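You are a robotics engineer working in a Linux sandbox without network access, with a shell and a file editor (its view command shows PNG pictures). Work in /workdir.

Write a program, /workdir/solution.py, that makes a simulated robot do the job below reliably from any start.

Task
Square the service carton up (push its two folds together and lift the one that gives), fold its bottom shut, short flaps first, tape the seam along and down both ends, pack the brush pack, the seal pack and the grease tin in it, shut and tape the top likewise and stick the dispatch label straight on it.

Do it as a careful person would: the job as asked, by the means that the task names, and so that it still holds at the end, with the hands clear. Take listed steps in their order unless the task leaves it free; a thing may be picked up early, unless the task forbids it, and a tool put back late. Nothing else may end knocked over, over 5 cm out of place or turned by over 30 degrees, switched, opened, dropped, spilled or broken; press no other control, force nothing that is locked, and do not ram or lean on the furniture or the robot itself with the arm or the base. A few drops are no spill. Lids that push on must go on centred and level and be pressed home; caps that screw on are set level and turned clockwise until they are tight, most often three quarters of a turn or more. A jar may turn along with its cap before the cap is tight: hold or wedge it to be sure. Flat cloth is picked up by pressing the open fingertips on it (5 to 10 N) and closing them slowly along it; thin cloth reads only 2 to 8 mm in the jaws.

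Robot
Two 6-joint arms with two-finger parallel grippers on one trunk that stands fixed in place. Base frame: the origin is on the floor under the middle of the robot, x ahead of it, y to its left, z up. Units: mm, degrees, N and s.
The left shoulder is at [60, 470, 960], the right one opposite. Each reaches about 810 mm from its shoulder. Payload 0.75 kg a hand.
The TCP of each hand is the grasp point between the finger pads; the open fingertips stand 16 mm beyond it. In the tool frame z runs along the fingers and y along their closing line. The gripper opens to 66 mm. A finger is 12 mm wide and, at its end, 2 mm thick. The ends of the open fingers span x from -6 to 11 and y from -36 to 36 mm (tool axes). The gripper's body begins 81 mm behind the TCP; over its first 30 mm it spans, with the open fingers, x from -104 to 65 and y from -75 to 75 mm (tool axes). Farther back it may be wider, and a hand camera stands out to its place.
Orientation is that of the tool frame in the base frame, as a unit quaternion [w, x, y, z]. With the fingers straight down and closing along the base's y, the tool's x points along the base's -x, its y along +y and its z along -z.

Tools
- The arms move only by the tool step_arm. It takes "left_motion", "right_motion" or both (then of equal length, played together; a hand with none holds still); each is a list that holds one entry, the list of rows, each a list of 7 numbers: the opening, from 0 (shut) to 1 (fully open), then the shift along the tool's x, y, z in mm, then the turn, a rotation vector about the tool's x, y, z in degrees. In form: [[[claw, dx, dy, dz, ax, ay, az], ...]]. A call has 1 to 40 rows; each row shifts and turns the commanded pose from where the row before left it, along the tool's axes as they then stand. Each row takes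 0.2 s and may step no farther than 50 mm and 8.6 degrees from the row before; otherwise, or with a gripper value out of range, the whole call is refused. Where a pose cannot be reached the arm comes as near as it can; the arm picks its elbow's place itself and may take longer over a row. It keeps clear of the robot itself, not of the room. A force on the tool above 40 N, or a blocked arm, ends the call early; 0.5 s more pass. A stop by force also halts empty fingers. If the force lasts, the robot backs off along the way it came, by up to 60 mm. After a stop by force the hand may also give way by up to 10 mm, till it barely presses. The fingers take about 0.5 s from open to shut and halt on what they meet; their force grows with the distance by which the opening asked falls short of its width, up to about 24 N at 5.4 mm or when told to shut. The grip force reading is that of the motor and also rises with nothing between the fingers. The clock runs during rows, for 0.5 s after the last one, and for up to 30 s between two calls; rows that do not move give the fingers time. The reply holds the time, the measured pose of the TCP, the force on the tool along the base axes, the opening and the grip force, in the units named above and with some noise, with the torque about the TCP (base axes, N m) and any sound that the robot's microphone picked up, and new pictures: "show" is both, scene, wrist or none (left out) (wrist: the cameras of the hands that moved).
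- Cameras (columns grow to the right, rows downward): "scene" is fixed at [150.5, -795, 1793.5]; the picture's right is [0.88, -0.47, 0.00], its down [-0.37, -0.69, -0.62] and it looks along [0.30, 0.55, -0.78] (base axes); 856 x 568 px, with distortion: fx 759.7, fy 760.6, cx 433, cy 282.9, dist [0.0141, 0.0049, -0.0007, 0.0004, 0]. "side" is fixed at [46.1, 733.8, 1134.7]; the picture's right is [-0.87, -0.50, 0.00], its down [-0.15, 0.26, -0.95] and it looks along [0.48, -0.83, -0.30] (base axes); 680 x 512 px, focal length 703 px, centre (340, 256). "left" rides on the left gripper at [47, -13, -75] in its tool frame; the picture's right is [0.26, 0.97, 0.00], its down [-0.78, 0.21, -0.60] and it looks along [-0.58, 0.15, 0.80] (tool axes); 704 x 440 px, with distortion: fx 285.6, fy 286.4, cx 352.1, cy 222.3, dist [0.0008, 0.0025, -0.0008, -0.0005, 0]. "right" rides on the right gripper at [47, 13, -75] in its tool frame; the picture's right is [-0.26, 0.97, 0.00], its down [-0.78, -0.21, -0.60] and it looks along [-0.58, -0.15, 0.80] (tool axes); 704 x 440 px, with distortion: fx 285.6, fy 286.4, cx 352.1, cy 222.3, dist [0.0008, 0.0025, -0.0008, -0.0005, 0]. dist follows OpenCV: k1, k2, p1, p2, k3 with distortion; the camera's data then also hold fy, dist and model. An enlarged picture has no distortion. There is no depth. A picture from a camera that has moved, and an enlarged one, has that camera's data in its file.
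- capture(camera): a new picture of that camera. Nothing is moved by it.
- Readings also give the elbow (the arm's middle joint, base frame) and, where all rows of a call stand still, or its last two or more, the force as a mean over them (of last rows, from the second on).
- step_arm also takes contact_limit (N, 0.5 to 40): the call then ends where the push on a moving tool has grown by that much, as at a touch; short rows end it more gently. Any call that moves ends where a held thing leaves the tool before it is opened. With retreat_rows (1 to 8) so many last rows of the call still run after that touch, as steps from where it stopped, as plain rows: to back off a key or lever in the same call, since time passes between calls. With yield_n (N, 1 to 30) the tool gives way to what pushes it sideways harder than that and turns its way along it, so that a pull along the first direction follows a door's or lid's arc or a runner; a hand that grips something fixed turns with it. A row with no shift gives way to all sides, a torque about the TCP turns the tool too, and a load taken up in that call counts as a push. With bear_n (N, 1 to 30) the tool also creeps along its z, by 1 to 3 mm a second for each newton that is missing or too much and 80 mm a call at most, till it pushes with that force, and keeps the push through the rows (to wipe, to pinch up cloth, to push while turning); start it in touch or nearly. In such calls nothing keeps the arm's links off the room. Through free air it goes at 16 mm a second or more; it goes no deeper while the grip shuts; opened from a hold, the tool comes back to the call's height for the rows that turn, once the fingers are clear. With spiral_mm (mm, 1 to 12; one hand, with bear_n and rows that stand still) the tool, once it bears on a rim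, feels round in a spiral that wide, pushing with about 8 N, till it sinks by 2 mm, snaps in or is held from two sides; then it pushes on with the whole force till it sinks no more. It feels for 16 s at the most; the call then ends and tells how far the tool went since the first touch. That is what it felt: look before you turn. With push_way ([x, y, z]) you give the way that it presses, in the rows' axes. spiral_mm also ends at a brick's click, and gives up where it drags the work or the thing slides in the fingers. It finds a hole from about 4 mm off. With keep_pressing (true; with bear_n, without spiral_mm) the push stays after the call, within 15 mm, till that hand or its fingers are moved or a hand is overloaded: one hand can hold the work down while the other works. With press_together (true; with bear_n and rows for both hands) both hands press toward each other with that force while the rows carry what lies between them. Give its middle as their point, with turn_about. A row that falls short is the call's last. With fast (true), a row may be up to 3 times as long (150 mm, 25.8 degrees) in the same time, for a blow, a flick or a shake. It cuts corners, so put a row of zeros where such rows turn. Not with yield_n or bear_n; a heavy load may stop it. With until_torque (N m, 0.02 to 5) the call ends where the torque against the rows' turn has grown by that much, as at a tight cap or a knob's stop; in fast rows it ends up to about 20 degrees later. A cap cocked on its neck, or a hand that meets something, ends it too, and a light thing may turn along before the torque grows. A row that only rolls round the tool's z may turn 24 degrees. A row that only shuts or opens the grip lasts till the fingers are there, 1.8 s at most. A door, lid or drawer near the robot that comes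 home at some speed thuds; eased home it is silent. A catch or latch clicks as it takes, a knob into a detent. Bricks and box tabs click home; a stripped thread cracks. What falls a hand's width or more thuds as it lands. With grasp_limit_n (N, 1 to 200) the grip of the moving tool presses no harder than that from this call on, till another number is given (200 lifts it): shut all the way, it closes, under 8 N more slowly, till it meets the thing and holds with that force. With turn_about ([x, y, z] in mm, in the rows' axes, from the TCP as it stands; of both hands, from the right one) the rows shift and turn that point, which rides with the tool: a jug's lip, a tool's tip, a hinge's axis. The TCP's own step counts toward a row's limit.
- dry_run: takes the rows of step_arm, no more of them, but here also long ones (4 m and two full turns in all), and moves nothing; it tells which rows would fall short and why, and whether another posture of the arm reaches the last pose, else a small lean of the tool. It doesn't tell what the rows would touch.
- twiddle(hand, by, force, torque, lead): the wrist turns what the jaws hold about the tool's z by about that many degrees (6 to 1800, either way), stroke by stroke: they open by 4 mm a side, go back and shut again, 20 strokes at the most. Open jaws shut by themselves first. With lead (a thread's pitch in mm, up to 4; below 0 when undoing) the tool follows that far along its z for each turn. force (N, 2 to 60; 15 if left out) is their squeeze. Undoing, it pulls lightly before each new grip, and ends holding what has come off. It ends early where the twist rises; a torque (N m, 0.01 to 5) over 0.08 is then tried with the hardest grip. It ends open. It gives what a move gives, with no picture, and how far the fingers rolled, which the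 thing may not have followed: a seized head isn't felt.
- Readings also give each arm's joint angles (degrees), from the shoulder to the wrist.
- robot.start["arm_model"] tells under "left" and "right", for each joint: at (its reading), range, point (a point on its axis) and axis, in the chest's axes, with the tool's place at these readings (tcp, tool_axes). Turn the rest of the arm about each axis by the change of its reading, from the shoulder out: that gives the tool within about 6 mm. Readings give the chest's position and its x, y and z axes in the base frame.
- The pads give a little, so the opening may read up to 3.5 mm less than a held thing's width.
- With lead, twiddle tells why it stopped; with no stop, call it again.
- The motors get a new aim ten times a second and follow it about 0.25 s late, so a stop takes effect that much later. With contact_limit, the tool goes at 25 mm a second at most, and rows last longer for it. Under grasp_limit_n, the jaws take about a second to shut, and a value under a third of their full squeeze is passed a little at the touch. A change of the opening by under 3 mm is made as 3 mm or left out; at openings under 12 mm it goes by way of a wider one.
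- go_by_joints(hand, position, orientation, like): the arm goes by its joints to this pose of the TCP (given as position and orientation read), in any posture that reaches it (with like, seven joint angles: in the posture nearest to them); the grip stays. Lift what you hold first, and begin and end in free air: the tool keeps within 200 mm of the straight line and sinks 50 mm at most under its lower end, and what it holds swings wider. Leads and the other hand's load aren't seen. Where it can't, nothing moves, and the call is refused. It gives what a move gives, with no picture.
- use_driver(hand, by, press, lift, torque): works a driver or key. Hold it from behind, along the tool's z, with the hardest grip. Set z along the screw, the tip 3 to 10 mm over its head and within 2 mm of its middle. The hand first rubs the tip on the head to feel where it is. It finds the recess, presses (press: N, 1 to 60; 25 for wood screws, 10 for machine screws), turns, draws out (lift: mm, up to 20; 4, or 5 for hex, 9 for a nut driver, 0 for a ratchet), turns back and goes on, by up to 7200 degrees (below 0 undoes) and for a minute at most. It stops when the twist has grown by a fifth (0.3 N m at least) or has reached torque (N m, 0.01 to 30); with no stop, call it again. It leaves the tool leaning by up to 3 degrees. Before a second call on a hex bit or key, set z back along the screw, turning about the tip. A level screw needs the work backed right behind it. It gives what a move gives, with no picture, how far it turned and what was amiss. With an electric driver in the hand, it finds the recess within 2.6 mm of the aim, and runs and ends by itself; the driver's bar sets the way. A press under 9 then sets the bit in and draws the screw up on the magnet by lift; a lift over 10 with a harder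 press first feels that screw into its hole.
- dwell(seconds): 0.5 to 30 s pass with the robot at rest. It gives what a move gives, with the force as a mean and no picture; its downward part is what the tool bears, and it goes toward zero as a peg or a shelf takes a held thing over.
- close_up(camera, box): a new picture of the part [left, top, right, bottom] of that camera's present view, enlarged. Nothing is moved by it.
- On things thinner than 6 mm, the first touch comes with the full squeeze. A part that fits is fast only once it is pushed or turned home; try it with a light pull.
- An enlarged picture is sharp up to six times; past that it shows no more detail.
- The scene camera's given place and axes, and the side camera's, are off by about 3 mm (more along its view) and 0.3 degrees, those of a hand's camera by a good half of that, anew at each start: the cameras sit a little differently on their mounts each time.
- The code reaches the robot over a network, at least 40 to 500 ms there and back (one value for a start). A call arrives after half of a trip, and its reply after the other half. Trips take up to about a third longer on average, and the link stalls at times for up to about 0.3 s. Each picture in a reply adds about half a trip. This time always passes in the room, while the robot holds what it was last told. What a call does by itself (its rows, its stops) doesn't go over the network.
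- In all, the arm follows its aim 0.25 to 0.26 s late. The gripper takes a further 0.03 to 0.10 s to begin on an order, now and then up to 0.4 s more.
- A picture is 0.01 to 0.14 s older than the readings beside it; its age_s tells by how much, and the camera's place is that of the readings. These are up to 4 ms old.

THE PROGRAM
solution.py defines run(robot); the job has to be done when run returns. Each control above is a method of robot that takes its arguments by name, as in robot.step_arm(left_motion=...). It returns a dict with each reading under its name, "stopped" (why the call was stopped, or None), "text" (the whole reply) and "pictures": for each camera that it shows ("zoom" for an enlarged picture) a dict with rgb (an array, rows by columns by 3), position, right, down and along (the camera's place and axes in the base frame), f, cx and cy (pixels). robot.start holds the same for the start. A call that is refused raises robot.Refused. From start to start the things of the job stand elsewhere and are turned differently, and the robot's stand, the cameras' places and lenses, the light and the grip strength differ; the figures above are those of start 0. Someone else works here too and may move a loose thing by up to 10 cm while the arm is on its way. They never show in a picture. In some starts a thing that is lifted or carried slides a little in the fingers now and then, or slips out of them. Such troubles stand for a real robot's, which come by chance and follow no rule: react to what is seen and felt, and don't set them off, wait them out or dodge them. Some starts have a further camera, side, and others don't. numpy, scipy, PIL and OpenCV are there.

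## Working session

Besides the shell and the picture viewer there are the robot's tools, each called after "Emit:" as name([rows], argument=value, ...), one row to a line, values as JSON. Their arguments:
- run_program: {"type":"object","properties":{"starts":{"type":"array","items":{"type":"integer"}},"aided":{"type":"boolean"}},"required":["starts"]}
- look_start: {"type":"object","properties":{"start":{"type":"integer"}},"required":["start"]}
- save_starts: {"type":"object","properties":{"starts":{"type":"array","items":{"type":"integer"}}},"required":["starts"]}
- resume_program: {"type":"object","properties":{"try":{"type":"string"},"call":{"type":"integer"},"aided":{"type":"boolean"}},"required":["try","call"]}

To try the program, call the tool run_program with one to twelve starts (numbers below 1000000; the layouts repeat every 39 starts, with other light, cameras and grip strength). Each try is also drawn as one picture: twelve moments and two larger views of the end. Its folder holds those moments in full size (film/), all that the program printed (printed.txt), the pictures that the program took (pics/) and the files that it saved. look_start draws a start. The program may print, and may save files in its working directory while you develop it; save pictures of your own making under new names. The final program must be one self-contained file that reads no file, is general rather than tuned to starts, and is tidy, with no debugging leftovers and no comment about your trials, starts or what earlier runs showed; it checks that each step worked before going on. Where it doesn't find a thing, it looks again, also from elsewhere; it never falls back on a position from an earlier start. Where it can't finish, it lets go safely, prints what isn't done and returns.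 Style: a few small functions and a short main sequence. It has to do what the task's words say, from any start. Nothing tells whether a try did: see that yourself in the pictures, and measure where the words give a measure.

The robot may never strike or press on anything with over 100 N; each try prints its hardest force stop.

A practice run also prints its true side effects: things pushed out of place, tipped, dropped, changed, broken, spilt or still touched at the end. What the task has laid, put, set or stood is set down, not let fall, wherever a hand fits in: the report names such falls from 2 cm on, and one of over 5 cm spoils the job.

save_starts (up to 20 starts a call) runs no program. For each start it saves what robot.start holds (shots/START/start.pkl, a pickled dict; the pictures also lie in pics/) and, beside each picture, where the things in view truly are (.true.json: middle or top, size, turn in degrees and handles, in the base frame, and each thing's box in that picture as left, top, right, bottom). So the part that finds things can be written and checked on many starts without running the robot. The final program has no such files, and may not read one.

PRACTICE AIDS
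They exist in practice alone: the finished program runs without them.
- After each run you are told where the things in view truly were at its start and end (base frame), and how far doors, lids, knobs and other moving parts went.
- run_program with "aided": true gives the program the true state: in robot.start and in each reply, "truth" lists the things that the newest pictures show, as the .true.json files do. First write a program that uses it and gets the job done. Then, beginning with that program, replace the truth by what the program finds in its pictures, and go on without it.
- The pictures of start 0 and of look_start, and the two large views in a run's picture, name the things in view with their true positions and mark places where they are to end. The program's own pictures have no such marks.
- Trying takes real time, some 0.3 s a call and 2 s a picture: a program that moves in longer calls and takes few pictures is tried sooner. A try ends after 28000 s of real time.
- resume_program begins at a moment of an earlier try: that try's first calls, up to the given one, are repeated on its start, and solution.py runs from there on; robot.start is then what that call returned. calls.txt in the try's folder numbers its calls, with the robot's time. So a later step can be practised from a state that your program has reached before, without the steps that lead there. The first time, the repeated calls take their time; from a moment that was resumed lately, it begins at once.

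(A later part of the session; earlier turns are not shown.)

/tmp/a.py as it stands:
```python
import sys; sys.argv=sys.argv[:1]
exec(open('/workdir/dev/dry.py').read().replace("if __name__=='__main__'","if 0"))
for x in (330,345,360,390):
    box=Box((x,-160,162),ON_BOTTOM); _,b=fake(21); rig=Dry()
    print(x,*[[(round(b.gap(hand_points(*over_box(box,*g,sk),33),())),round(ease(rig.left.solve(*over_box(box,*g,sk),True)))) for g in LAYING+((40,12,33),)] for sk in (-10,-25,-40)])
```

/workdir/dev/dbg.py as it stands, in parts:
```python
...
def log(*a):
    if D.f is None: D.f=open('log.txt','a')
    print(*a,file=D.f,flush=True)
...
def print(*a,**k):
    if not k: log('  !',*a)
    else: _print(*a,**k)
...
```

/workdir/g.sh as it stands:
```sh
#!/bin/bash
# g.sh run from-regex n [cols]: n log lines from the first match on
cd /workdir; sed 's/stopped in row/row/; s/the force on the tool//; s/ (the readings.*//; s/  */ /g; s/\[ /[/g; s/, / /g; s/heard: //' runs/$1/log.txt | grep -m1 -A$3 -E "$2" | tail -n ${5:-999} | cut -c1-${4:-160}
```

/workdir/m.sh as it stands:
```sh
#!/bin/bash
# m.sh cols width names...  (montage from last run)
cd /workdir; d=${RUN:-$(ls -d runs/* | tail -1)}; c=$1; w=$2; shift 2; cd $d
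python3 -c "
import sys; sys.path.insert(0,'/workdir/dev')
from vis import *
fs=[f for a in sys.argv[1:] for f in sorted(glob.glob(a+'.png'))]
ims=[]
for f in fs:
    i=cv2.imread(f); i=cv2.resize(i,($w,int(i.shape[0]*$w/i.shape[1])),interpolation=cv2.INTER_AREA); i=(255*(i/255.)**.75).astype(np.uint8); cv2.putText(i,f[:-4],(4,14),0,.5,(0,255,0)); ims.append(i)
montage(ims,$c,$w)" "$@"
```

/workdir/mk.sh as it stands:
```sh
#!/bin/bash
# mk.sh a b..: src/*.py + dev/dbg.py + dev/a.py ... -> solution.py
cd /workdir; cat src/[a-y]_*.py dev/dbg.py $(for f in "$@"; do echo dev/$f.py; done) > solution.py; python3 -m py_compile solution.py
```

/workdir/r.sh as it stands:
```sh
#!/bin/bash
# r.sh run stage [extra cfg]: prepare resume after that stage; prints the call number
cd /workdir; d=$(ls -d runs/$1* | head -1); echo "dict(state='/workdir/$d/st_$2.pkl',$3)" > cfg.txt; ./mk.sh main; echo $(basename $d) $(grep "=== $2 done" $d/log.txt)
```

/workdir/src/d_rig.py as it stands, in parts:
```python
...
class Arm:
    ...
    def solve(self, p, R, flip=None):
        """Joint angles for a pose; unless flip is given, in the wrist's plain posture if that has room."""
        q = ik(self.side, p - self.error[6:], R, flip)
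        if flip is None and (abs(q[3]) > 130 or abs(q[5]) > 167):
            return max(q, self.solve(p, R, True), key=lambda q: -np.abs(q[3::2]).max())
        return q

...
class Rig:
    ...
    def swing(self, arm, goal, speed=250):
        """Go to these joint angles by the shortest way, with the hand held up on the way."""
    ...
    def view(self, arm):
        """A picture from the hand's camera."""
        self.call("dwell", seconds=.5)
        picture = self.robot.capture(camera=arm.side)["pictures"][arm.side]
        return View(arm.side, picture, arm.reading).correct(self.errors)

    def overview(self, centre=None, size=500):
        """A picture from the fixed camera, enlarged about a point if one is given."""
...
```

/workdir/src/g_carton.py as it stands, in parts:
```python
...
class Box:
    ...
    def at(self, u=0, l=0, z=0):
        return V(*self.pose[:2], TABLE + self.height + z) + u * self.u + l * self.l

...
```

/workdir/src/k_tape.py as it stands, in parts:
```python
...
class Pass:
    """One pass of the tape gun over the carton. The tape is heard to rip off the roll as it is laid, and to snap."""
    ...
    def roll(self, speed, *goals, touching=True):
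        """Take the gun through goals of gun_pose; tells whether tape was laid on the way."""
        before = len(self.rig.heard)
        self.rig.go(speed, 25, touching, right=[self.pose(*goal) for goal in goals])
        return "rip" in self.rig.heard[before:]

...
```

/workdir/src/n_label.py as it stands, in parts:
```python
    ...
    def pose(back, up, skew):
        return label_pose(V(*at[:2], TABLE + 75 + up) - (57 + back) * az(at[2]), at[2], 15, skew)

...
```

```bash
cd /workdir && ./g.sh 092_start17 "=== tin done" 60 200 | grep -vE "^#[0-9]+ +(R|L)\[" | cut -c1-210
```

```text
=== tin done call=601 t=1814
#602 fold_short:1280 R[484 -153 1049] e[-1 3 -1] F[-5 -7 -1] w0.0 c[383 -82 792] y-10 t90 W90 B.,90,90,90 T5,0,-24,-30
#603 fold_short:1280 R[487 -158 958] e[2 -2 0] F[1 2 2] w0.0 
#604 fold_short:1281 R[427 -156 820] e[-7 -3 -13] F[-1 2 6] w0.0 c[416 -88 792] y-10 t90 W90 B90,90,90,90 T.,58,-24,-30
#606 fold_short:1283 R[433 -153 944] e[0 0 -3] F[0 -2 -4] w0.0 c[417 -88 792] y-10 t90 W90 B.,90,90,90 T5,41,-24,-30
 > search [402. -163. 170. 91. 8. -27. 73. -32.] share 0.76 true [404. -164. 170.] c[417 -88 792] y-10 t90 W90 B90,.,90,90 T5,41,-24,-30 
#616 fold_short:1280 R[292 -122 958] e[0 -2 0] F[1 2 3] w0.0 
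#617 fold_short:1281 R[337 -136 823] e[-5 -1 -10] F[2 2 5] w0.0 c[417 -88 792] y-10 t90 W90 B90,90,90,90 T137,41,-24,-30
#619 fold_short:1283 R[342 -134 945] e[0 1 -2] F[0 0 -5] w0.0 c[408 -85 792] y-11 t90 W90 B90,.,90,90 T86,41,-24,-30
 > search [394. -160. 169. 90. 80. -27. 73. -33.] share 0.78 true [393.5 -160.5 169. ] c[408 -85 792] y-11 t90 W90 B90,.,90,90 T86,41,-24,-30 
=== shorts2 done call=627 t=1945
#630 crease_long:1319 L[349 -45 939] e[-2 -1 -1] F[2 -2 2] w39.9 
#632 crease_long:1322 R[385 -200 901] e[-1 1 0] F[0 1 3] w65.7 
#633 crease_long:1323 R[384 -203 830] e[-2 -3 -5] F[2 0 6] w65.7 c[408 -85 792] y-11 t90 W90 B90,90,90,90 T110,41,-24,-30
#634 crease_long:1324 L[355 -43 925] e[4 1 3] F[-1 0 3] w39.9 
#635 arc:1316 L[348 -122 924] e[13 4 11] F[-5 16 18] w39.9 c[408 -92 792] y-11 t90 W90 B90,90,90,90 T111,43,4,-30
#636 crease_long:1327 R[390 -201 989] e[3 0 -1] F[0 0 -4] w40.3 c[408 -93 792] y-11 t90 W90 B90,.,90,90 T86,43,4,-30
#637 arc:1316 L[347 -152 927] e[17 -3 59] F[4 -6 2] w39.9 STOP row 13 (left hand): passed its limit at 40 N (the reading c[408 -122 792] y-10 t90 W90 B90,.,90,90 T86,41,3,-30
 ! a move was stopped: row 13 (left hand): passed its limit at 40 N
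#639 let_go:1679 R[389 -202 1003] e[0 0 -8] F[-2 -1 -4] w55.1 
#642 let_go:1679 L[350 -139 928] e[-1 1 -10] F[6 -9 -5] w55.1 c[407 -121 792] y-9 t90 W90 B90,.,90,90 T86,41,-5,-30
 > search [393. -199. 171. 90. 76. -25. 75. -30.] share 0.81 true [394.5 -197. 171. ] c[407 -121 792] y-9 t90 W90 B90,.,90,90 T86,41,-5,-30 
#654 crease_long:1319 L[347 -86 949] e[2 0 8] F[2 -2 3] w39.9 
#655 crease_long:1319 L[343 -88 939] e[-2 -1 -1] F[1 -2 3] w39.9 
#658 crease_long:1322 R[389 -241 901] e[2 -1 0] F[1 1 3] w66.1 c[407 -121 792] y-9 t90 W90 B90,90,.,90 T86,41,-5,-30
#659 crease_long:1323 R[381 -238 830] e[-6 2 -5] F[1 0 6] w66.1 c[407 -121 792] y-9 t90 W90 B90,90,90,90 T114,41,-5,-30
#660 crease_long:1324 L[347 -86 927] e[2 1 4] F[-2 2 3] w39.9 
#661 arc:1316 L[333 -164 888] e[0 3 -25] F[-8 14 3] w39.5 c[358 -180 792] y19 t90 W90 B90,90,90,90 T104,41,3,.
#662 crease_long:1327 R[385 -238 990] e[-2 2 -1] F[0 0 -5] w40.7 c[357 -185 792] y20 t90 W90 B90,90,90,. T86,41,0,-30
#663 arc:1316 L[328 -187 841] e[0 4 -27] F[-6 12 5] w39.9 c[362 -203 792] y21 t90 W90 B90,90,90,90 T86,41,-4,-30
#665 crease_long:1330 L[335 -170 946] e[3 0 -5] F[0 -2 -4] w39.9 c[363 -205 792] y21 t90 W90 B90,90,90,. T86,41,-4,-30
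 > search [373. -241. 192. 90. 76. 51. 95. -40.] share 0.54 true [390.5 -277. 201. ] c[363 -205 792] y21 t90 W90 B90,.,90,90 T86,41,-4,-30 
#678 crease_long:1319 R[397 -358 1051] e[-1 0 1] F[1 2 3] w40.7 c[363 -205 792] y21 t90 W90 B90,.,.,90 T86,41,-4,-30
#679 crease_long:1319 R[400 -360 930] e[2 -1 0] F[1 0 3] w40.7 c[363 -205 792] y21 t90 W90 B90,90,.,90 T86,41,-4,-30
#680 crease_long:1324 R[400 -359 917] e[2 -1 5] F[3 -4 11] w40.7 c[362 -200 793] y21 t90 W90 B90,.,.,90 T86,41,-4,-35
#681 arc:1316 R[379 -265 907] e[2 -3 -7] F[3 -3 10] w40.7 c[347 -98 793] y18 t90 W90 B90,90,.,90 T86,41,-4,-47
#682 arc:1316 R[374 -240 864] e[2 -1 -4] F[-6 -3 12] w40.7 c[345 -55 793] y15 t90 W90 B90,90,.,90 T86,41,-4,-84
#684 crease_long:1330 R[379 -261 951] e[2 -1 0] F[0 1 -6] w40.7 c[345 -55 792] y15 t90 W90 B90,90,.,90 T86,41,-4,-50
 > search [366. -130. 195. 90. 82. 59. 91. 46.] share 0.66 true [365. -129.5 195. ] c[345 -55 792] y15 t90 W90 B90,.,90,90 T86,41,-4,-50 
=== longs2 done call=693 t=2180
 > site_score -11 
 > site_score 15 
 > choose_site [375. -145. 169.] score 15 
 > site_score 15 
#695 carry:1482 L[388 -87 1046] e[5 1 -7] F[7 -10 0] w66.1 c[345 -55 792] y15 t90 W90 B.,90,90,90 T86,41,-4,-50
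#697 carry:1482 L[287 -22 1059] e[-1 4 9] F[4 -8 0] w66.1 c[345 -55 792] y15 t90 W90 B90,.,90,90 T86,41,-4,-50
#698 carry:1482 L[283 -31 866] e[-4 -4 3] F[-3 5 4] w66.1 c[345 -55 792] y15 t90 W90 B90,90,90,90 T86,41,-4,-50
#699 carry:1482 L[291 -26 862] e[4 1 0] F[2 -3 3] w66.1 
#700 carry:1482 R[544 -349 1073] e[-2 -1 -13] F[0 2 4] w66.1 c[345 -55 792] y15 t90 W90 B90,90,90,90 T86,41,-4,.
#702 carry:1482 R[348 -259 1044] e[0 -1 -6] F[1 1 1] w66.1 c[345 -55 792] y15 t90 W90 B90,90,90,90 T86,41,-4,-50
#703 carry:1482 R[350 -257 865] e[2 1 2] F[-4 -2 6] w66.1 c[352 -40 793] y12 t90 W90 B90,90,90,90 T86,41,-4,-86
#704 both:1478 L[292 -53 840] e[-2 -2 8] F[-1 2 2] w66.1 R[347 -242 829] e[5 -8 -3] F[-1 -4 2] w66.1 STOP row 11 (left hand): passed its limit at 40 N (the reading c[352 -57 793] y14 t90 W90 B90,90,90
 ! a move was stopped: row 11 (left hand): passed its limit at 40 N
#706 let_go:1679 R[349 -255 838] e[0 -1 -1] F[6 -2 -5] w65.7 c[352 -57 793] y14 t90 W90 B90,90,90,90 T86,41,-4,-137
#707 let_go:1680 R[350 -254 1050] e[1 1 0] F[-1 -1 -5] w66.1 c[352 -57 792] y14 t90 W90 B90,90,90,90 T86,41,-4,.
#709 let_go:1679 L[289 -41 843] e[0 1 -6] F[3 -7 -8] w66.1 
#710 let_go:1680 L[288 -36 1051] e[-1 4 1] F[-1 0 -5] w66.1 c[352 -57 792] y14 t90 W90 B90,.,90,90 T86,41,-4,-96
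 > search [370. -129. 195. 90. 84. 83. 81. 46.] share 0.76 true [370.5 -131.5 194. ] c[352 -57 792] y14 t90 W90 B90,.,90,90 T86,41,-4,-96 
 > site_score -11 
 > site_score 15 
 > choose_site [375. -145. 169.] score 15 
```

```bash
cd /workdir && ./g.sh 092_start19 "=== longs done" 70 190 | cut -c1-190
```

```text
=== longs done call=226 t=742
 > site_score 11 
#227 press_longs:1341 R[445 -170 1049] e[0 1 -1] F[-11 -9 -7] w65.9 c[388 -85 866] y170 t90 W88 B88,89,52,53 T1,.,2,0
#228 press_longs:1341 R[448 -169 994] e[3 1 -2] F[10 9 3] w65.9 
#229 press_longs:1342 R[443 -170 937] e[-3 0 1] F[7 5 28] w41.8 c[388 -84 866] y170 t90 W88 B90,90,90,90 T1,.,3,-1
#231 press_longs:1344 L[331 -148 950] e[4 2 -2] F[1 -2 3] w65.9 c[388 -84 866] y170 t90 W88 B90,90,90,90 T1,1,3,.
#232 press_longs:1345 L[324 -148 937] e[-3 1 0] F[7 -18 26] w65.9 c[388 -83 866] y170 t90 W88 B91,91,90,90 T1,1,3,.
#233 press_longs:1346 R[443 -170 1047] e[-2 0 1] F[-11 -8 -7] w38.9 c[388 -83 866] y170 t90 W88 B90,91,90,90 T.,1,4,-2
 > Bench.locate tape gun [460.7 -647.6 -13.6] true [456. -649. -14.] (9s)
#238 take_gun:1369 R[377 -610 1052] e[0 0 2] F[-1 0 -5] w49.7 
#239 take_gun:1369 R[422 -696 1048] e[1 1 -1] F[8 -2 2] w49.7 c[388 -82 866] y170 t90 W88 B90,90,90,90 T.,1,5,-3
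#241 take_gun:1369 R[416 -655 1053] e[-3 1 3] F[7 -2 0] w49.7 
#242 take_gun:1369 R[422 -653 841] e[3 3 1] F[-6 2 2] w49.7 c[388 -81 866] y170 t90 W88 B90,90,90,90 T.,1,5,.
 > Kind.find tape gun [489.1 -657.1 -15.1] true [456. -649. -14.] 
 > Kind.find tape gun [460.7 -647.9 -13.7] true [456. -649. -14.] 
 > Bench.locate tape gun [460.7 -647.9 -13.7] true [456. -649. -14.] (17s)
#256 confirm:764 R[423 -651 840] e[1 2 -1] F[-6 3 3] w49.7 c[388 -81 866] y170 t90 W88 B90,90,90,90 T.,1,5,.
#257 take_gun:1371 R[423 -662 767] e[4 -6 6] F[-10 5 13] w50.0 
#259 take_gun:1376 R[413 -649 828] e[-6 6 -12] F[5 -4 -8] w22.0 gun80 roller[-291 -444 -161] t3 
#261 take_gun:1378 R[413 -650 963] e[0 -1 -87] F[0 0 1] w0.0 STOP row 9 (right hand): the held thing left the tool; the commanded pose is now the c[388 -81 866] y170 t90 W88 B90,90,90,90 T.,
 ! a move was stopped: row 9 (right hand): the held thing left the tool; the commanded pose is now the measured one; trying again
#263 let_go:1679 R[402 -648 977] e[-1 -1 -1] F[6 -3 0] w15.1 c[388 -82 866] y170 t90 W88 B90,90,88,88 T.,1,4,-2
#264 let_go:1680 R[402 -649 1050] e[0 -2 0] F[0 -3 -2] w15.1 c[388 -82 866] y170 t90 W88 B90,90,87,86 T.,1,4,-2
#266 let_go:1679 L[321 -138 961] e[3 3 2] F[6 -15 2] w65.9 c[388 -83 866] y170 t90 W88 B89,89,62,69 T.,1,3,-1
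#267 let_go:1680 L[319 -139 1055] e[-2 -1 5] F[-5 17 -6] w65.9 c[388 -84 866] y170 t90 W88 B88,88,53,53 T.,1,2,.
 > search [369. -158. 171. 89. 89. 82. 89. 82.] share 0.73 true [372. -159. 170.] c[388 -84 866] y170 t90 W88 B88,88,53,53 T.,1,2,0 
 > site_score 9 
#277 press_longs:1341 R[444 -170 1049] e[2 -1 -1] F[-11 -9 -5] w65.9 c[388 -84 866] y170 t90 W88 B88,88,53,53 T1,.,2,0
#278 press_longs:1341 R[443 -168 991] e[0 1 -5] F[11 9 2] w65.9 
#279 press_longs:1342 R[440 -169 937] e[-2 0 1] F[5 4 26] w40.0 c[387 -82 866] y170 t90 W88 B90,90,90,90 T1,.,2,-1
#281 press_longs:1344 L[326 -149 946] e[2 1 -6] F[1 -5 3] w65.9 c[387 -82 866] y170 t90 W88 B90,90,90,90 T1,1,2,.
#282 press_longs:1344 L[323 -150 944] e[-1 0 -8] F[5 -17 -1] w65.9 
#283 press_longs:1345 L[323 -145 937] e[-1 5 0] F[6 -18 14] w65.9 c[388 -79 866] y170 t90 W88 B90,90,90,90 T1,1,4,.
#284 press_longs:1346 R[440 -168 1049] e[-2 1 3] F[-11 -8 -5] w41.0 c[388 -79 866] y170 t90 W88 B90,90,90,90 T.,1,5,-3
 > Bench.locate tape gun [373. -729.7 30.5] true [371. -731. 30.] (8s)
#289 take_gun:1369 R[379 -609 1051] e[-2 -1 1] F[-1 0 -6] w50.0 
#290 take_gun:1369 R[350 -765 1048] e[0 -1 -2] F[-4 8 -4] w50.0 c[388 -78 866] y170 t90 W88 B90,90,90,90 T.,1,6,-4
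#291 take_gun:1369 R[351 -760 841] e[1 4 1] F[0 -3 3] w50.0 c[388 -78 866] y170 t90 W88 B90,90,90,90 T.,1,6,.
 > Kind.find tape gun [398.8 -718. 27.8] true [371. -731. 30.] 
 > Kind.find tape gun [373.9 -728.8 30.6] true [371. -731. 30.] 
 > Bench.locate tape gun [373.9 -728.8 30.6] true [371. -731. 30.] (13s)
#301 confirm:764 R[354 -760 842] e[4 0 1] F[0 -4 3] w50.0 c[388 -77 866] y170 t90 W88 B90,90,90,90 T.,1,6,.
#302 take_gun:1371 R[349 -767 766] e[0 -3 5] F[-6 9 13] w50.8 
#304 take_gun:1376 R[347 -757 830] e[-2 7 -10] F[-2 1 -9] w22.0 gun78 roller[-227 -440 -162] t1 
#306 take_gun:1378 R[345 -759 1046] e[-3 -1 -4] F[0 1 -9] w22.0 gun78 roller[-227 -441 54] t1 
 > take_gun grip 25.9 q[-61. 36. 108. 49. 49. -129.] (67s)
#308 far_end:1408 R[481 -331 1136] e[4 2 -5] F[-1 -1 -8] w22.0 gun-2 roller[-101 -172 31] t88 
#309 far_end:1409 R[562 -171 1077] e[4 2 -12] F[17 5 -1] w22.0 gun-4 roller[-147 5 -26] t89 
#310 far_end:1411 R[554 -172 1066] e[-1 1 1] F[14 5 -2] w22.0 gun-3 roller[-142 5 -38] t90 
#311 far_end:1412 R[500 -170 1070] e[5 -6 5] F[16 2 -2] w24.1 gun8 roller[-124 0 -39] t90 rip 
#312 far_end:1412 R[536 -172 1077] e[-2 -2 9] F[-12 -3 -8] w22.0 gun-0 roller[-131 8 -32] t92 
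#313 far_end:1416 R[524 -168 1119] e[5 -1 -4] F[16 4 1] w22.0 gun-2 roller[-114 8 12] t92 c[387 -77 866] y170 t90 W88 B90,90,90,90 T.,1,6,.
#314 along:1422 R[517 -170 1120] e[0 -3 12] F[17 3 6] w22.0 gun-1 roller[-113 8 12] t92 rip 
#315 along:1423 R[451 -169 1078] e[9 -13 -24] F[22 0 -2] w31.0 gun18 roller[-127 1 -32] t79 rip c[376 -85 868] y167 t90 W88 B90,90,90,90 T.,1,.,0
#316 along:1424 L[364 -90 961] e[0 1 13] F[2 -1 4] w65.9 c[314 -55 867] y170 t90 W89 B90,90,90,90 T1,.,1,.
#317 along:1425 L[362 -90 941] e[-2 1 0] F[2 -1 3] w65.9 
#318 along:1426 L[363 -89 938] e[-1 1 1] F[1 0 20] w65.9 c[314 -55 866] y170 t90 W89 B90,90,90,90 T1,.,1,.
#319 along:1427 R[386 -155 1083] e[8 -9 -19] F[22 5 -2] w29.5 gun20 roller[-129 -35 -31] t77 
#320 along:1427 R[330 -148 1094] e[20 -13 -8] F[-1 -2 -3] w34.2 gun34 roller[-126 -50 -8] t69 STOP row 10 (right hand): the arm was blocked; the commanded pose is now the measure 
 ! a move was stopped: row 10 (right hand): the arm was blocked; the commanded pose is now the measured one; trying again
#322 set_down:998 R[332 -761 1031] e[-17 3 -19] F[-4 9 -8] w22.0 gun47 roller[-254 -450 -41] t24 snap 
#323 set_down:999 R[357 -764 797] e[8 0 6] F[1 -4 1] w22.0 gun65 roller[-314 -440 -232] t9 
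#324 set_down:1000 R[349 -766 764] e[0 -2 3] F[-6 9 11] w21.6 gun79 roller[-327 -441 -225] t0 
#326 set_down:1002 R[347 -768 1045] e[-3 -2 -5] F[-1 1 -5] w43.6 c[315 -55 866] y170 t90 W89 B90,90,90,90 T1,.,1,.
#328 let_go:1679 L[363 -80 956] e[0 1 1] F[8 -10 -2] w65.9 c[314 -55 866] y170 t90 W89 B90,90,90,90 T1,.,1,.
 > search [304. -130. 169. 89. 93. 87. 84. 87.] share 0.82 true [300. -130.5 170. ] c[314 -55 866] y170 t90 W89 B90,90,90,90 T1,.,1,1 
 > site_score -33 
 > site_score 22 
 > choose_site [360. -175. 169.] score 22 
 > site_score 22 
#339 carry:1482 L[529 -30 1094] e[0 -2 -12] F[6 -12 -1] w65.9 c[314 -55 866] y170 t90 W89 B90,90,90,90 T1,.,.,1
```

```bash
cd /workdir && ls runs/092_start19 | head -20; grep -h "far_end:1416" runs/092_*/log.txt | sed 's/  */ /g' | cut -c1-110; echo; grep -H "Kind.find" runs/092_*/log.txt | sed 's/runs.092_start//; s/.log.txt: *> Kind.find//; s/  */ /g' | awk '{print}' | grep -v "tape gun" | cut -c1-90 | head -50
```

```text
calls.txt
film
film.png
log.txt
pics
printed.txt
solution.py
st_longs.pkl
st_shorts.pkl
st_square.pkl
st_stand.pkl
st_survey.pkl
views.pkl
#299 far_end:1416 R[ 563 -174 1113] e[ 2 2 -9] F[16 4 1] w22.0 gun-3 roller[-110 9 16] t91 
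#295 far_end:1416 R[ 563 -168 1114] e[ 4 2 -9] F[18 5 2] w22.3 gun-4 roller[-104 7 24] t89 
#267 far_end:1416 R[ 520 -127 1114] e[ 1 2 -9] F[14 5 1] w22.0 gun-4 roller[-100 -2 14] t88 
#337 far_end:1416 R[ 526 -118 1112] e[ 2 3 -11] F[16 7 1] w22.0 gun-4 roller[-102 8 15] t88 
#779 far_end:1416 R[ 532 -166 1044] e[ 4 0 -6] F[14 4 0] w22.0 gun-6 roller[-88 -10 19] t81 c[407, -77, 792] y
#313 far_end:1416 R[ 524 -168 1119] e[ 5 -1 -4] F[16 4 1] w22.0 gun-2 roller[-114 8 12] t92 c[387, -77, 866] y
#401 far_end:1416 R[ 511 -188 1116] e[ 2 0 -6] F[14 3 1] w22.0 gun-3 roller[-112 11 13] t92 
#250 far_end:1416 R[ 523 -130 1111] e[ 3 3 -12] F[16 7 2] w22.4 gun-5 roller[-106 2 22] t89 
#625 far_end:1416 R[ 532 -157 1040] e[ 1 2 -11] F[14 5 -3] w22.4 gun-5 roller[-103 4 22] t89 
#309 far_end:1416 R[ 570 -174 1113] e[ 3 2 -10] F[16 4 1] w21.8 gun-2 roller[-112 15 17] t92 
#377 far_end:1416 R[ 567 -167 1114] e[ 1 2 -9] F[15 4 0] w21.8 gun-3 roller[-108 14 21] t90 
#444 far_end:1416 R[ 562 -182 1116] e[ 2 2 -6] F[15 3 0] w21.8 gun-3 roller[-110 0 22] t91 
#351 far_end:1416 R[ 555 -153 1112] e[ 5 1 -10] F[15 6 0] w21.8 gun-4 roller[-107 20 19] t92 
#419 far_end:1416 R[ 558 -143 1111] e[ 3 2 -12] F[17 6 2] w22.1 gun-5 roller[-104 12 19] t88 
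#345 far_end:1416 R[ 522 -161 1112] e[ 4 3 -10] F[16 4 0] w21.8 gun-2 roller[-111 17 17] t91 
#423 far_end:1416 R[ 520 -159 1112] e[ 3 4 -11] F[16 5 1] w21.8 gun-4 roller[-102 3 19] t88 
#494 far_end:1416 R[ 524 -170 1113] e[ 3 3 -9] F[16 4 1] w22.1 gun-4 roller[-105 -8 22] t88 
#583 far_end:1416 R[ 525 -162 1116] e[ 2 2 -7] F[15 4 1] w21.8 gun-3 roller[-105 12 14] t91 
#668 far_end:1416 R[ 530 -159 1119] e[ 6 -3 -4] F[20 5 4] w22.1 gun-1 roller[-116 11 8] t90 heard: rip 
#748 far_end:1416 R[ 513 -184 1115] e[ 3 1 -8] F[14 3 -1] w21.8 gun-3 roller[-111 6 22] t91 
#815 far_end:1416 R[ 511 -172 1114] e[ 2 2 -9] F[14 4 0] w21.8 gun-2 roller[-107 18 15] t91 

0 grease tin [461.1 85.5 -0.5] true [458. 82. -33.] 
0 grease tin [461.3 85.6 0.5] true [458. 82. -33.] 
0 grease tin [459.6 85. -0.4] true [458. 82. -33.] 
0 seal pack [439. 191.6 77.8] true [ 437. 189. -103.] 
0 flat carton [ 421. -130.8 -89.2] true [ 415. -130. -90.] 
11 seal pack [363.2 136.9 71.8] true [361. 140. 71.] 
11 brush pack [396.4 57.2 -5.8] true [395. 60. -6.] 
11 flat carton [ 419.2 -189.2 -89.3] true [ 415. -184. -90.] 
13 brush pack [441.8 -43.1 58.1] true [445. -44. 57.] 
13 flat carton [ 427.2 -328.8 -74.1] true [ 431.4 -328.4 -75. ] 
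13 brush pack [379.2 273.8 1.8] true [383. 274. 0.] 
13 brush pack [338.1 88.5 59.8] true [341. 90. 60.] 
13 seal pack [598.9 124.3 13.6] true [ 606. 123. -166.] 
13 seal pack [358. 90.3 58.8] true [ 362. 91. -120.] 
13 grease tin [511.1 135.3 -0.4] true [515. 136. 132.] 
13 grease tin [510.7 136.9 0.5] true [515. 136. 132.] 
13 grease tin [509.8 138. -0.5] true [515. 136. 132.] 
13 grease tin [365. 59.2 -0.5] true [ 370. 57. -139.] 
17 brush pack [307.3 33.9 -79.5] true [303. 32. -78.] 
17 flat carton [ 373. -179.9 -89.5] true [ 440. -200. -90.] 
17 brush pack [374.5 274.9 -89.7] true [371. 273. 91.] 
17 brush pack [297.6 93.4 61.4] true [ 294. 90. -119.] 
17 seal pack [407.7 183. 14.1] true [403. 181. 15.] 
17 seal pack [292.7 88.7 59.1] true [ 290. 86. -120.] 
17 grease tin [307.3 226.7 -0.4] true [303. 224. -46.] 
17 grease tin [295.7 50.3 -0.4] true [292. 51. 44.] 
19 flat carton [ 381.9 -283.4 -81.8] true [ 379.4 -282.3 -82. ] 
21 brush pack [334.7 24.6 84.5] true [335. 25. 84.] 
21 flat carton [ 395.6 -273.5 85.7] true [ 395.8 -272.8 -94. ] 
21 brush pack [385.6 331.4 0.3] true [385. 332. 0.] 
21 brush pack [307.4 51.6 -31.2] true [308. 49. -30.] 
21 seal pack [297.7 149.9 -2.9] true [298. 150. -2.] 
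21 seal pack [288.9 93.7 61.4] true [289. 92. 61.] 
21 grease tin [402.8 250.2 0.2] true [403. 251. 136.] 
21 grease tin [306.9 54.6 -0. ] true [ 308. 52. -167.] 
21 dispatch label [493.5 95.2 -20.2] true [ 494. 96. -110.] 
21 label [ 380.3 -122.8 -8. ] true None 
3 brush pack [381.1 34.7 -43.1] true [378. 35. -43.] 
3 flat carton [ 460.3 -223.9 -80.1] true [ 457.7 -218.1 -81. ] 
33 flat carton [ 362.8 -283.1 89.6] true [ 365. -280. -90.] 
5 brush pack [424.4 150.8 67.2] true [ 425. 149. -113.] 
5 flat carton [ 438.6 -203.9 -78.1] true [ 436.3 -205.6 -79. ] 
6 seal pack [ 294.9 -101.8 -11.9] true [ 292. -101. 168.] 
6 flat carton [ 342.2 -328.6 84. ] true [ 340.5 -326.7 -95. ] 
7 brush pack [342.5 35. 71.8] true [ 350. 64. -108.] 
7 brush pack [351.2 64.2 73. ] true [ 350. 64. -108.] 
7 flat carton [ 410.9 -237.2 -84.9] true [ 408.8 -232.6 -84. ] 
9 brush pack [354.5 -87.6 -86.6] true [355. -88. -87.] 
9 brush pack [354.1 -88.7 -86.2] true [355. -88. -87.] 
9 brush pack [354.4 -88.9 -86.4] true [355. -88. -87.] 
```

```bash
cd /workdir && ./g.sh 092_start9 "> Bench.locate tape" 45 170 | grep -v "take_gun:1369" | cut -c1-170; grep -E "Box.shows|> label" runs/092_*/log.txt | sed 's/runs.092_start//; s/.log.txt: *>//' | tr '\n' ';'
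```

```text
 > Bench.locate tape gun [453.3 -648.5 -7.1] true [450. -650. -7.] (9s)
 > Kind.find tape gun [520.6 -666.4 132.5] true [450. -650. -7.] 
 > Kind.find tape gun [452.8 -648. -7.1] true [450. -650. -7.] 
 > Bench.locate tape gun [452.8 -648. -7.1] true [450. -650. -7.] (17s)
#333 confirm:764 R[418 -660 839] e[3 1 0] F[-5 4 3] w50.2 c[382 -77 866] y170 t90 W89 B90,90,90,90 T.,0,3,.
#334 take_gun:1371 R[412 -662 763] e[-2 -1 2] F[-4 3 5] w50.2 
#336 take_gun:1376 R[412 -658 832] e[-2 3 -8] F[5 -6 -9] w21.8 gun79 roller[-294 -435 -156] t3 
#338 take_gun:1378 R[408 -657 1050] e[-3 0 0] F[2 0 -7] w21.8 gun103 roller[-305 -426 132] t32 
 > take_gun grip 32.7 q[-36. 26. 132. 119. 19. -145.] (77s)
#340 far_end:1408 R[474 -330 1141] e[-1 -1 0] F[-10 0 -8] w21.8 gun-1 roller[-98 -163 46] t89 c[382 -77 866] y170 t90 W90 B90,90,90,90 T.,0,3,.
#341 far_end:1409 R[562 -167 1073] e[6 3 -16] F[18 5 -2] w21.8 gun-4 roller[-148 13 -19] t90 
#342 far_end:1411 R[553 -170 1067] e[-1 0 1] F[16 4 -2] w21.8 gun-3 roller[-142 11 -26] t90 
#343 far_end:1412 R[501 -169 1073] e[7 -8 7] F[18 3 -2] w23.1 gun8 roller[-124 7 -27] t91 rip 
#344 far_end:1412 R[533 -171 1081] e[-4 -4 14] F[-13 -2 -8] w21.8 gun0 roller[-131 12 -17] t92 
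#345 far_end:1416 R[522 -161 1112] e[4 3 -10] F[16 4 0] w21.8 gun-2 roller[-111 17 17] t91 
#346 along:1422 R[515 -163 1110] e[-1 0 2] F[14 5 0] w21.8 gun-2 roller[-106 13 15] t91 
#347 along:1423 R[437 -154 1108] e[-4 -2 7] F[10 2 16] w21.8 gun-4 roller[-21 6 14] t90 rip rip rip c[382 -77 866] y170 t90 W90 B91,91,90,90 T.,0,3,.
#348 along:1424 L[365 -86 953] e[2 0 4] F[1 -1 3] w65.9 c[382 -78 866] y170 t90 W90 B91,91,90,90 T.,0,2,.
#349 along:1425 L[360 -87 940] e[-3 -1 -1] F[2 -2 3] w65.9 
#350 along:1426 L[363 -85 936] e[0 1 -1] F[7 -9 25] w65.9 
#351 along:1427 R[372 -144 1109] e[-5 -3 7] F[9 3 14] w21.8 gun-4 roller[46 5 14] t90 rip rip 
#352 along:1427 R[299 -132 1102] e[-9 -1 0] F[1 3 5] w21.8 gun-5 roller[121 0 7] t89 rip rip 
#353 along:1428 R[290 -130 1137] e[-5 -1 3] F[2 1 -10] w21.8 gun-1 roller[117 4 40] t89 
#354 turn:1402 R[205 -173 1126] e[-2 3 2] F[4 6 0] w21.8 gun26 roller[109 7 31] t111 c[382 -78 866] y170 t90 W90 B90,90,90,90 T.,0,2,.
#356 turn:1402 R[120 -105 1060] e[0 -4 -1] F[4 -6 -6] w21.8 gun65 roller[102 0 37] t90 c[382 -77 866] y170 t90 W90 B90,90,90,90 T.,0,3,.
#357 near_end:1434 R[73 -94 992] e[2 0 1] F[0 0 0] w21.8 gun75 roller[135 6 -4] t90 
#358 near_end:1435 R[78 -95 982] e[1 0 1] F[-1 1 -1] w21.8 gun75 roller[130 3 -15] t90 
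#359 near_end:1436 R[90 -94 982] e[-11 5 1] F[-14 9 -8] w22.9 gun70 roller[128 3 -29] t92 rip 
#360 near_end:1436 R[93 -94 962] e[-11 5 3] F[-10 3 1] w23.1 gun69 roller[127 2 -52] t92 rip 
#361 cut:1440 R[168 -109 1030] e[-5 1 -2] F[-4 3 -10] w23.3 gun34 roller[133 -11 -55] t88 snap 
#362 cut:1441 R[119 -101 1120] e[-4 1 -4] F[0 3 -9] w23.3 gun38 roller[172 -13 40] t88 
#363 turn:1402 R[160 -186 1133] e[4 0 3] F[-1 8 0] w23.1 gun24 roller[160 -9 37] t113 
#365 turn:1402 R[257 -121 1149] e[3 1 -1] F[-5 -5 -10] w22.1 gun-1 roller[154 -2 53] t87 
#366 cut:1443 R[304 -131 1179] e[1 -1 -1] F[-7 -4 -10] w22.1 gun-2 roller[107 1 83] t89 
#367 lay_tape:1451 L[367 -85 977] e[4 1 -9] F[1 -1 -5] w65.9 c[382 -78 866] y170 t90 W90 B90,90,90,90 T.,0,2,.
 > lay_tape True |r|rrr|rr|rr|r|r|snap (121s)
#370 set_down:998 R[411 -660 1039] e[-2 1 -11] F[7 -6 -3] w21.8 gun100 roller[-315 -436 113] t29 
#371 set_down:999 R[418 -656 796] e[5 5 5] F[-5 4 1] w21.8 gun74 roller[-299 -431 -208] t4 
#372 set_down:1000 R[416 -666 766] e[3 -5 5] F[-7 5 9] w21.8 gun79 roller[-305 -445 -225] t0 
#374 set_down:1002 R[414 -667 1048] e[-2 -1 -2] F[0 0 -3] w43.9 c[382 -78 866] y170 t90 W90 B90,90,90,90 T0,0,2,.
 > search [366. -157. 170. 91. 90. 76. 90. 74.] share 0.74 true [368.5 -153.5 170. ] c[382 -78 866] y170 t90 W90 B90,90,90,90 T.,0,2,0 
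 > site_score 21 
#386 press_longs:1341 R[438 -169 1048] e[0 1 -2] F[-10 -9 -7] w65.7 c[382 -78 866] y170 t90 W90 B90,90,90,90 T0,.,2,0
13 Box.shows brush pack False 0 ;13 Box.shows brush pack True 2188 ;13 Box.shows seal pack False 0 ;13 Box.shows seal pack True 892 ;13 Box.shows grease tin False 0 ;13 Box.shows grease tin True 1774 ;17 Box.shows brush pack False 0 ;17 Box.shows brush pack True 2567 ;17 Box.shows seal pack False 0 ;17 Box.shows seal pack True 868 ;17 Box.shows grease tin False 0 ;17 Box.shows grease tin True 1829 ;21 Box.shows brush pack False 0 ;21 Box.shows brush pack True 2081 ;21 Box.shows seal pack False 0 ;21 Box.shows seal pack True 1100 ;21 Box.shows grease tin False 0 ;21 Box.shows grease tin True 1850 ;21 label [381.0, -123.0, 845.0] -98.0 box [ 389.  -153.5  174. ];
```

```bash
cd /workdir && cat > dev/tapestat.py <<'E'
import re,sys,glob
for d in sorted(glob.glob(f'runs/{sys.argv[1]}_*'),key=lambda d:int(d.split('start')[1])):
    o='';on=False
    for l in open(d+'/log.txt'):
        if '> take_gun' in l: o=d.split('start')[1]+': ';on=True
        m=re.match(r'#\d+ (far_end|along|near_end|touch|feel)\S* .*?w([\d.]+) gun(-?\d+) roller\[(.*?)\] t(\d+)(.*)',l)
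        if m and on:
            r=m.group(4).split(); h=m.group(6).split(' c[')[0]
            k=m.group(1)[0]; n=o.count('|'+k)
            keep=(k,n) in {('f',2),('f',3),('a',0),('a',1),('a',3),('n',2),('n',3)} or 'snap' in h
            o+='|'+k+(f"{','.join(r)}{'r'*h.count('rip')}{'S'*h.count('snap')} " if keep else '')
        if on and ('> lay_tape' in l or '  !' in l): print(re.sub(r'\|[fan](?=\|)','',o+'|').replace('|',''),l.split()[2][:5]);on=False
E
python3 dev/tapestat.py 092
```

```text
0: f-147,3,-17 f-141,5,-31 a-109,12,14 a-10,-6,15rrr a129,-15,-3r n127,-1,-30r n126,-3,-51r  True
3: f-146,10,-27 f-124,5,-29r a-108,12,14 a-21,0,14rrr a120,-5,9rr n127,-7,-35r n127,-12,-57r  True
3: f-143,10,-23 f-124,5,-26r a-105,15,17 a-22,4,14rrr a117,3,12rr n127,7,-26r n128,0,-51r  True
3: f-146,-5,-24 f-124,-9,-27r a-106,-1,15 a-18,-14,14rrr a51,-14,15rS a125,-19,5rr n128,-2,-30r n128,-6,-53r  False
5:  right
5: f-141,18,-26 f-124,9,-26r a-101,22,16 a-14,4,15rrS a126,1,4rr n127,13,-17r n127,8,-39r  False
5: f-143,14,-25 f-124,8,-22r a-103,11,17 a-18,4,15rrr a122,-1,8rr n126,9,-18r n127,12,-37r  True
9: f-142,11,-26 f-124,7,-27r a-106,13,15 a-21,6,14rrr a121,0,7rr n128,3,-29r n127,2,-52r  True
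9: f-142,9,-26 f-125,5,-26r a-102,3,16 a-19,1,15rrr a119,-4,9rr n125,6,-19r n127,9,-38  True
9: f-144,-8,-25 f-123,-9,-25r a-100,-11,18 a-20,-12,15rrr a122,-14,8rr n127,-2,-20r n126,1,-38  True
9: f-142,8,-35 f-125,3,-34r a-103,14,14 a-16,0,15rrr a127,-8,1rr n129,-10,-45r n128,-14,-67  True
9: f-141,26,-26 f-123,18,-27 a-114,10,9 a-131,-4,-38r a-125,-75,-37  move
9: f-145,7,-23 f-125,0,-25r a-107,8,16 a-23,-2,15rrr a109,-1,14rr n127,-7,-38r n129,-9,-63r  True
9: f-142,16,-31 f-123,14,-31r a-103,23,14 a-17,9,14rrrS a126,1,0rr n127,14,-36r n127,13,-59  False
13:  right
13: f-141,10,-22 f-124,6,-26r a-99,5,19 a-17,-4,14rrr a122,-11,5rr n126,-1,-19r n127,1,-38r  True
13:  right
17: f-143,4,-22 f-142,3,-32 a-97,1,14 a-15,0,14rrr a127,-8,2rr n126,6,-25r n126,7,-43r  True
17: f-141,10,-30 f-126,4,-32r a-100,5,15 a-18,1,15rrr a122,-2,7rr n127,10,-25r n126,11,-40r  True
17: f-133,16,-37 f-124,15,-46r a-82,-12,14 a5,-34,-20S a94,-3,-13 n49,-24,-7 n44,-21,-6  False
19: f-142,5,-38 f-124,0,-39r a-113,8,12r a-127,1,-32r a-126,-50,-8  move
21: f-146,6,-22 f-124,2,-23r a-104,4,19 a-21,-1,14rrr a118,-3,11rr n128,0,-23r n126,3,-41r  True
21: f-145,6,-28 f-124,3,-29r a-104,3,17 a-23,1,12rrr a105,1,13rr n128,10,-19r n127,14,-40r  True
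```

```bash
cd /workdir && grep -H -B3 "passed its limit" runs/092_start{0,7}/log.txt | grep -v '  !' | sed 's/runs.092_start//; s/.log.txt//; s/  */ /g; s/stopped in row//' | cut -c1-170 | head -20; grep -B4 -A1 "left the tool" runs/092_start9/log.txt | sed 's/  */ /g' | cut -c1-150 | head -14; grep -c "take_gun grip" runs/092_start9/log.txt
```

```text
0-#345 take_gun:1369 R[ 474 -409 1050] e[-1 -2 0] F[-10 2 -3] w50.6 c[440, -37, 866] y167 t90 W89 B92,92,90,90 T.,0,6,-6
0-#346 take_gun:1369 R[ 477 -405 840] e[2 3 0] F[ 3 -1 3] w50.6 gun86 roller[-263 -403 -211] t176 c[440, -37, 866] y167 t90 W89 B92,92,90,90 T.,0,.,-6
0- > Kind.find tape gun None true [ 482. -406. -61.] 
0:#350 take_gun:1371 R[ 486 -407 815] e[11 0 54] F[-1 0 4] w50.4 gun87 roller[-273 -399 -207] t174 STOP  11 (right hand): the force on the tool passed its limit at 40 N (
0-#351 set_down:997 R[ 485 -408 1046] e[-1 -1 -4] F[-1 0 -5] w50.6 c[440, -37, 866] y167 t90 W89 B91,92,90,90 T.,0,3,-2
0-#352 set_down:998 R[ 482 -523 1052] e[-1 2 3] F[ 7 -1 0] w50.6 c[440, -37, 866] y167 t90 W89 B90,90,90,90 T.,0,3,-1
0-#355 set_down:999 R[ 467 -473 809] e[12 2 18] F[-16 1 24] w50.6 gun81 roller[-275 -395 -220] t174 c[440, -37, 866] y167 t90 W89 B90,90,90,90 T.,0,.,-1
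0:#356 set_down:1000 R[ 470 -475 809] e[14 0 48] F[-2 0 5] w50.6 gun79 roller[-275 -395 -224] t174 STOP  4 (right hand): the force on the tool passed its limit at 41 N (t
--
7-#137 overbend:1186 R[ 393 -313 898] e[ 0 -2 7] F[-1 -5 17] w31.0 W85 B3,0,0,0 T0,0,0,0
7-#138 overbend:1187 L[352 -26 765] e[-2 5 -1] F[ 3 -6 -7] w0.0 W84 B1,0,0,0 T0,0,.,0
7-#139 overbend:1188 L[ 352 -24 1052] e[0 1 2] F[ 0 -1 -5] w0.0 W85 B1,0,0,0 T0,0,0,0
7:#140 overbend:1189 R[ 385 -188 863] e[ 5 -17 8] F[5 3 1] w30.6 STOP  19 (right hand): the force on the tool passed its limit at 40 N (the readin W135 B1,0,0,0 T1,0,0,0
#867 take_gun:1369 R[ 475 -673 844] e[2 3 4] F[ 0 -1 3] w49.8 c[377, -83, 866] y168 t90 W90 B90,90,90,90 T.,1,.,-2
#868 take_gun:1369 R[ 472 -679 839] e[-1 -2 -1] F[-2 2 2] w49.8 
 > Kind.find tape gun [ 513.2 -664.8 -7.9] true [ 510. -666. -8.] 
#872 take_gun:1371 R[ 476 -675 763] e[3 1 2] F[-6 2 4] w49.8 
#874 take_gun:1376 R[ 469 -677 836] e[-4 -1 -4] F[1 0 0] w0.0 gun79 roller[-355 -437 -225] t0 STOP stopped in row 12 (right hand): the held thing left
EXC Failed('a move was stopped: stopped in row 12 (right hand): the held thing left the tool; the commanded pose is now the measured one') [('stages',
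7
```

```bash
cd /workdir
cat > dev/x1.py <<'E'
def far_end(s):
    right=s.rig.right
    p,R,_=s.pose(-100,50,0)
    s.rig.swing(right,right.solve(p-170*s.box.l,R,False),120)
    for i,g in enumerate([(-100,50,0),(-150,30,-2)]):
        s.roll(100,g,touching=False)
        cv2.imwrite(f'l{i}.png',s.rig.view(s.rig.left).rgb[...,::-1])
        cv2.imwrite(f's{i}.png',s.rig.overview(s.box.at(-80,0,70),420).rgb[...,::-1])
    cv2.imwrite(f'r.png',s.rig.view(s.rig.right).rgb[...,::-1])
    raise SystemError
Pass.far_end=far_end
E
./r.sh 092_start9 longs "" && ./mk.sh main x1
```

```text
092_start9 === longs done call=307 t=916
```

Emit:
resume_program(try="092_start9", call=307, aided=true)

```text
start 9: the program ran to its end; ended at 1025 s after 43 calls; force stops 2, the hardest at 40 N; side effects: sk carton back bottom is still touched; sk carton front bottom is still touched; sk gun is still touched; picture: runs/093_start9/film.png
truly, at the start (base frame, mm): service carton middle [437.0, -236.0, 742.0], turned -63.0 degrees; brush pack middle [292.0, -99.0, 755.0], turned -89.0 degrees; service carton inside top [398.0, -257.0, 818.0], turned -63.0 degrees; seal pack middle [436.0, 50.0, 753.0], turned -124.0 degrees; grease tin middle [416.0, 160.0, 757.0], turned 142.0 degrees; dispatch label middle [545.0, -25.0, 815.0], turned -91.0 degrees; service carton left bottom flap middle [346.0, -244.0, 748.0], turned to 0.0 degrees (shut 90.0, open 0.0); service carton front bottom flap middle [358.0, -277.0, 742.0], turned to 0.0 degrees (shut 90.0, open 0.0); service carton left wall middle [421.0, -205.0, 748.0], turned to 2.0 degrees (shut 90.0, open 0.0); service carton back bottom flap middle [428.0, -410.0, 751.0], turned to 0.0 degrees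 (shut 90.0, open 0.0); service carton back wall middle [506.0, -369.0, 751.0], turned to 178.0 degrees (shut 90.0, open 0.0); service carton right bottom flap middle [447.0, -440.0, 744.0], turned to -0.0 degrees (shut 90.0, open 0.0); service carton left top flap middle [496.0, -166.0, 748.0], turned to 0.0 degrees (shut 90.0, open 0.0); service carton front top flap middle [516.0, -195.0, 742.0], turned to 0.0 degrees (shut 90.0, open 0.0); label feeder middle [571.0, -25.0, 777.0], turned -91.0 degrees; service carton right wall middle [523.0, -401.0, 744.0], turned to 2.0 degrees (shut 90.0, open 0.0)
truly, at the end (base frame, mm): service carton middle [382.0, -76.0, 866.0], turned 170.0 degrees; brush pack middle [374.0, 274.0, 755.0], turned 0.0 degrees; service carton inside top [369.0, -152.0, 911.0], turned 170.0 degrees; seal pack middle [436.0, 50.0, 753.0], turned -124.0 degrees; grease tin middle [416.0, 160.0, 757.0], turned 142.0 degrees; dispatch label middle [545.0, -25.0, 815.0], turned -91.0 degrees; service carton right bottom flap middle [295.0, -140.0, 913.0], turned to 90.1 degrees (shut 90.0, open 0.0); service carton front bottom flap middle [375.0, -114.0, 917.0], turned to 90.3 degrees (shut 90.0, open 0.0); service carton back bottom flap middle [361.0, -190.0, 917.0], turned to 90.3 degrees (shut 90.0, open 0.0); red tape gun middle [572.0, -179.0, 1083.0], turned 155.0 degrees; service carton right wall middle [258.0, -133.0, 866.0], turned to 89.3 degrees (shut 90.0, open 0.0); service carton back wall middle [354.0, -228.0, 866.0], turned to 90.7 degrees (shut 90.0, open 0.0); service carton left bottom flap middle [441.0, -164.0, 913.0], turned to 90.1 degrees (shut 90.0, open 0.0); service carton right top flap middle [258.0, -133.0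, 781.0], turned to -0.0 degrees (shut 90.0, open 0.0); service carton left wall middle [478.0, -171.0, 866.0], turned to 89.3 degrees (shut 90.0, open 0.0); service carton back top flap middle [354.0, -228.0, 778.0], turned to -0.7 degrees (shut 90.0, open 0.0)
truly, parts that move: service carton left bottom flap turns from 90 (shut) to 0 (open) degrees: 0 at the start, 0 to 131.8 on the way, 90.1 at the end; service carton front bottom flap turns from 90 (shut) to 0 (open) degrees: 0 at the start, 0 to 90.3 on the way, 90.3 at the end; service carton left wall turns from 90 (shut) to 0 (open) degrees: 2 at the start, 2 to 135 on the way, 89.3 at the end; service carton back bottom flap turns from 90 (shut) to 0 (open) degrees: 0 at the start, -16.7 to 90.3 on the way, 90.3 at the end; service carton back wall turns from 90 (shut) to 0 (open) degrees: 178 at the start, 45 to 178 on the way, 90.7 at the end; service carton right bottom flap turns from 90 (shut) to 0 (open) degrees: -0 at the start, -0.1 to 133.9 on the way, 90.1 at the end; service carton left top flap turns from 90 (shut) to 0 (open) degrees: 0 at the start, 0 to 0.3 on the way, 0.2 at the end; service carton front top flap turns from 90 (shut) to 0 (open) degrees: 0 at the start, -0.3 to 2.9 on the way, 2.8 at the end
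EXC SystemError()
```

```bash
cd /workdir && ./m.sh 2 700 l0 l1 s0 s1 && grep far_end runs/093_start9/log.txt | cut -c1-120
```

```text
#340 far_end:1862 R[ 473 -331 1143] e[-1 -2  2] F[-10   0  -9] w21.8 gun0 roller[-100 -166   48] t89   
#341 far_end:1864 R[ 501 -158 1139] e[ 0  3 -2] F[-11  -5 -10] w21.8 gun-0 roller[-97  12  45] t90   
#345 far_end:1864 R[ 557 -172 1118] e[ 1 -2 -1] F[-16  -4 -10] w21.8 gun-3 roller[-147   11   26] t90   
EXC SystemError() [('stages', 1845), ('f', 1854), ('attempt', 1689), ('tape_seam', 1461), ('g', 1813), ('lay_tape', 1449
```

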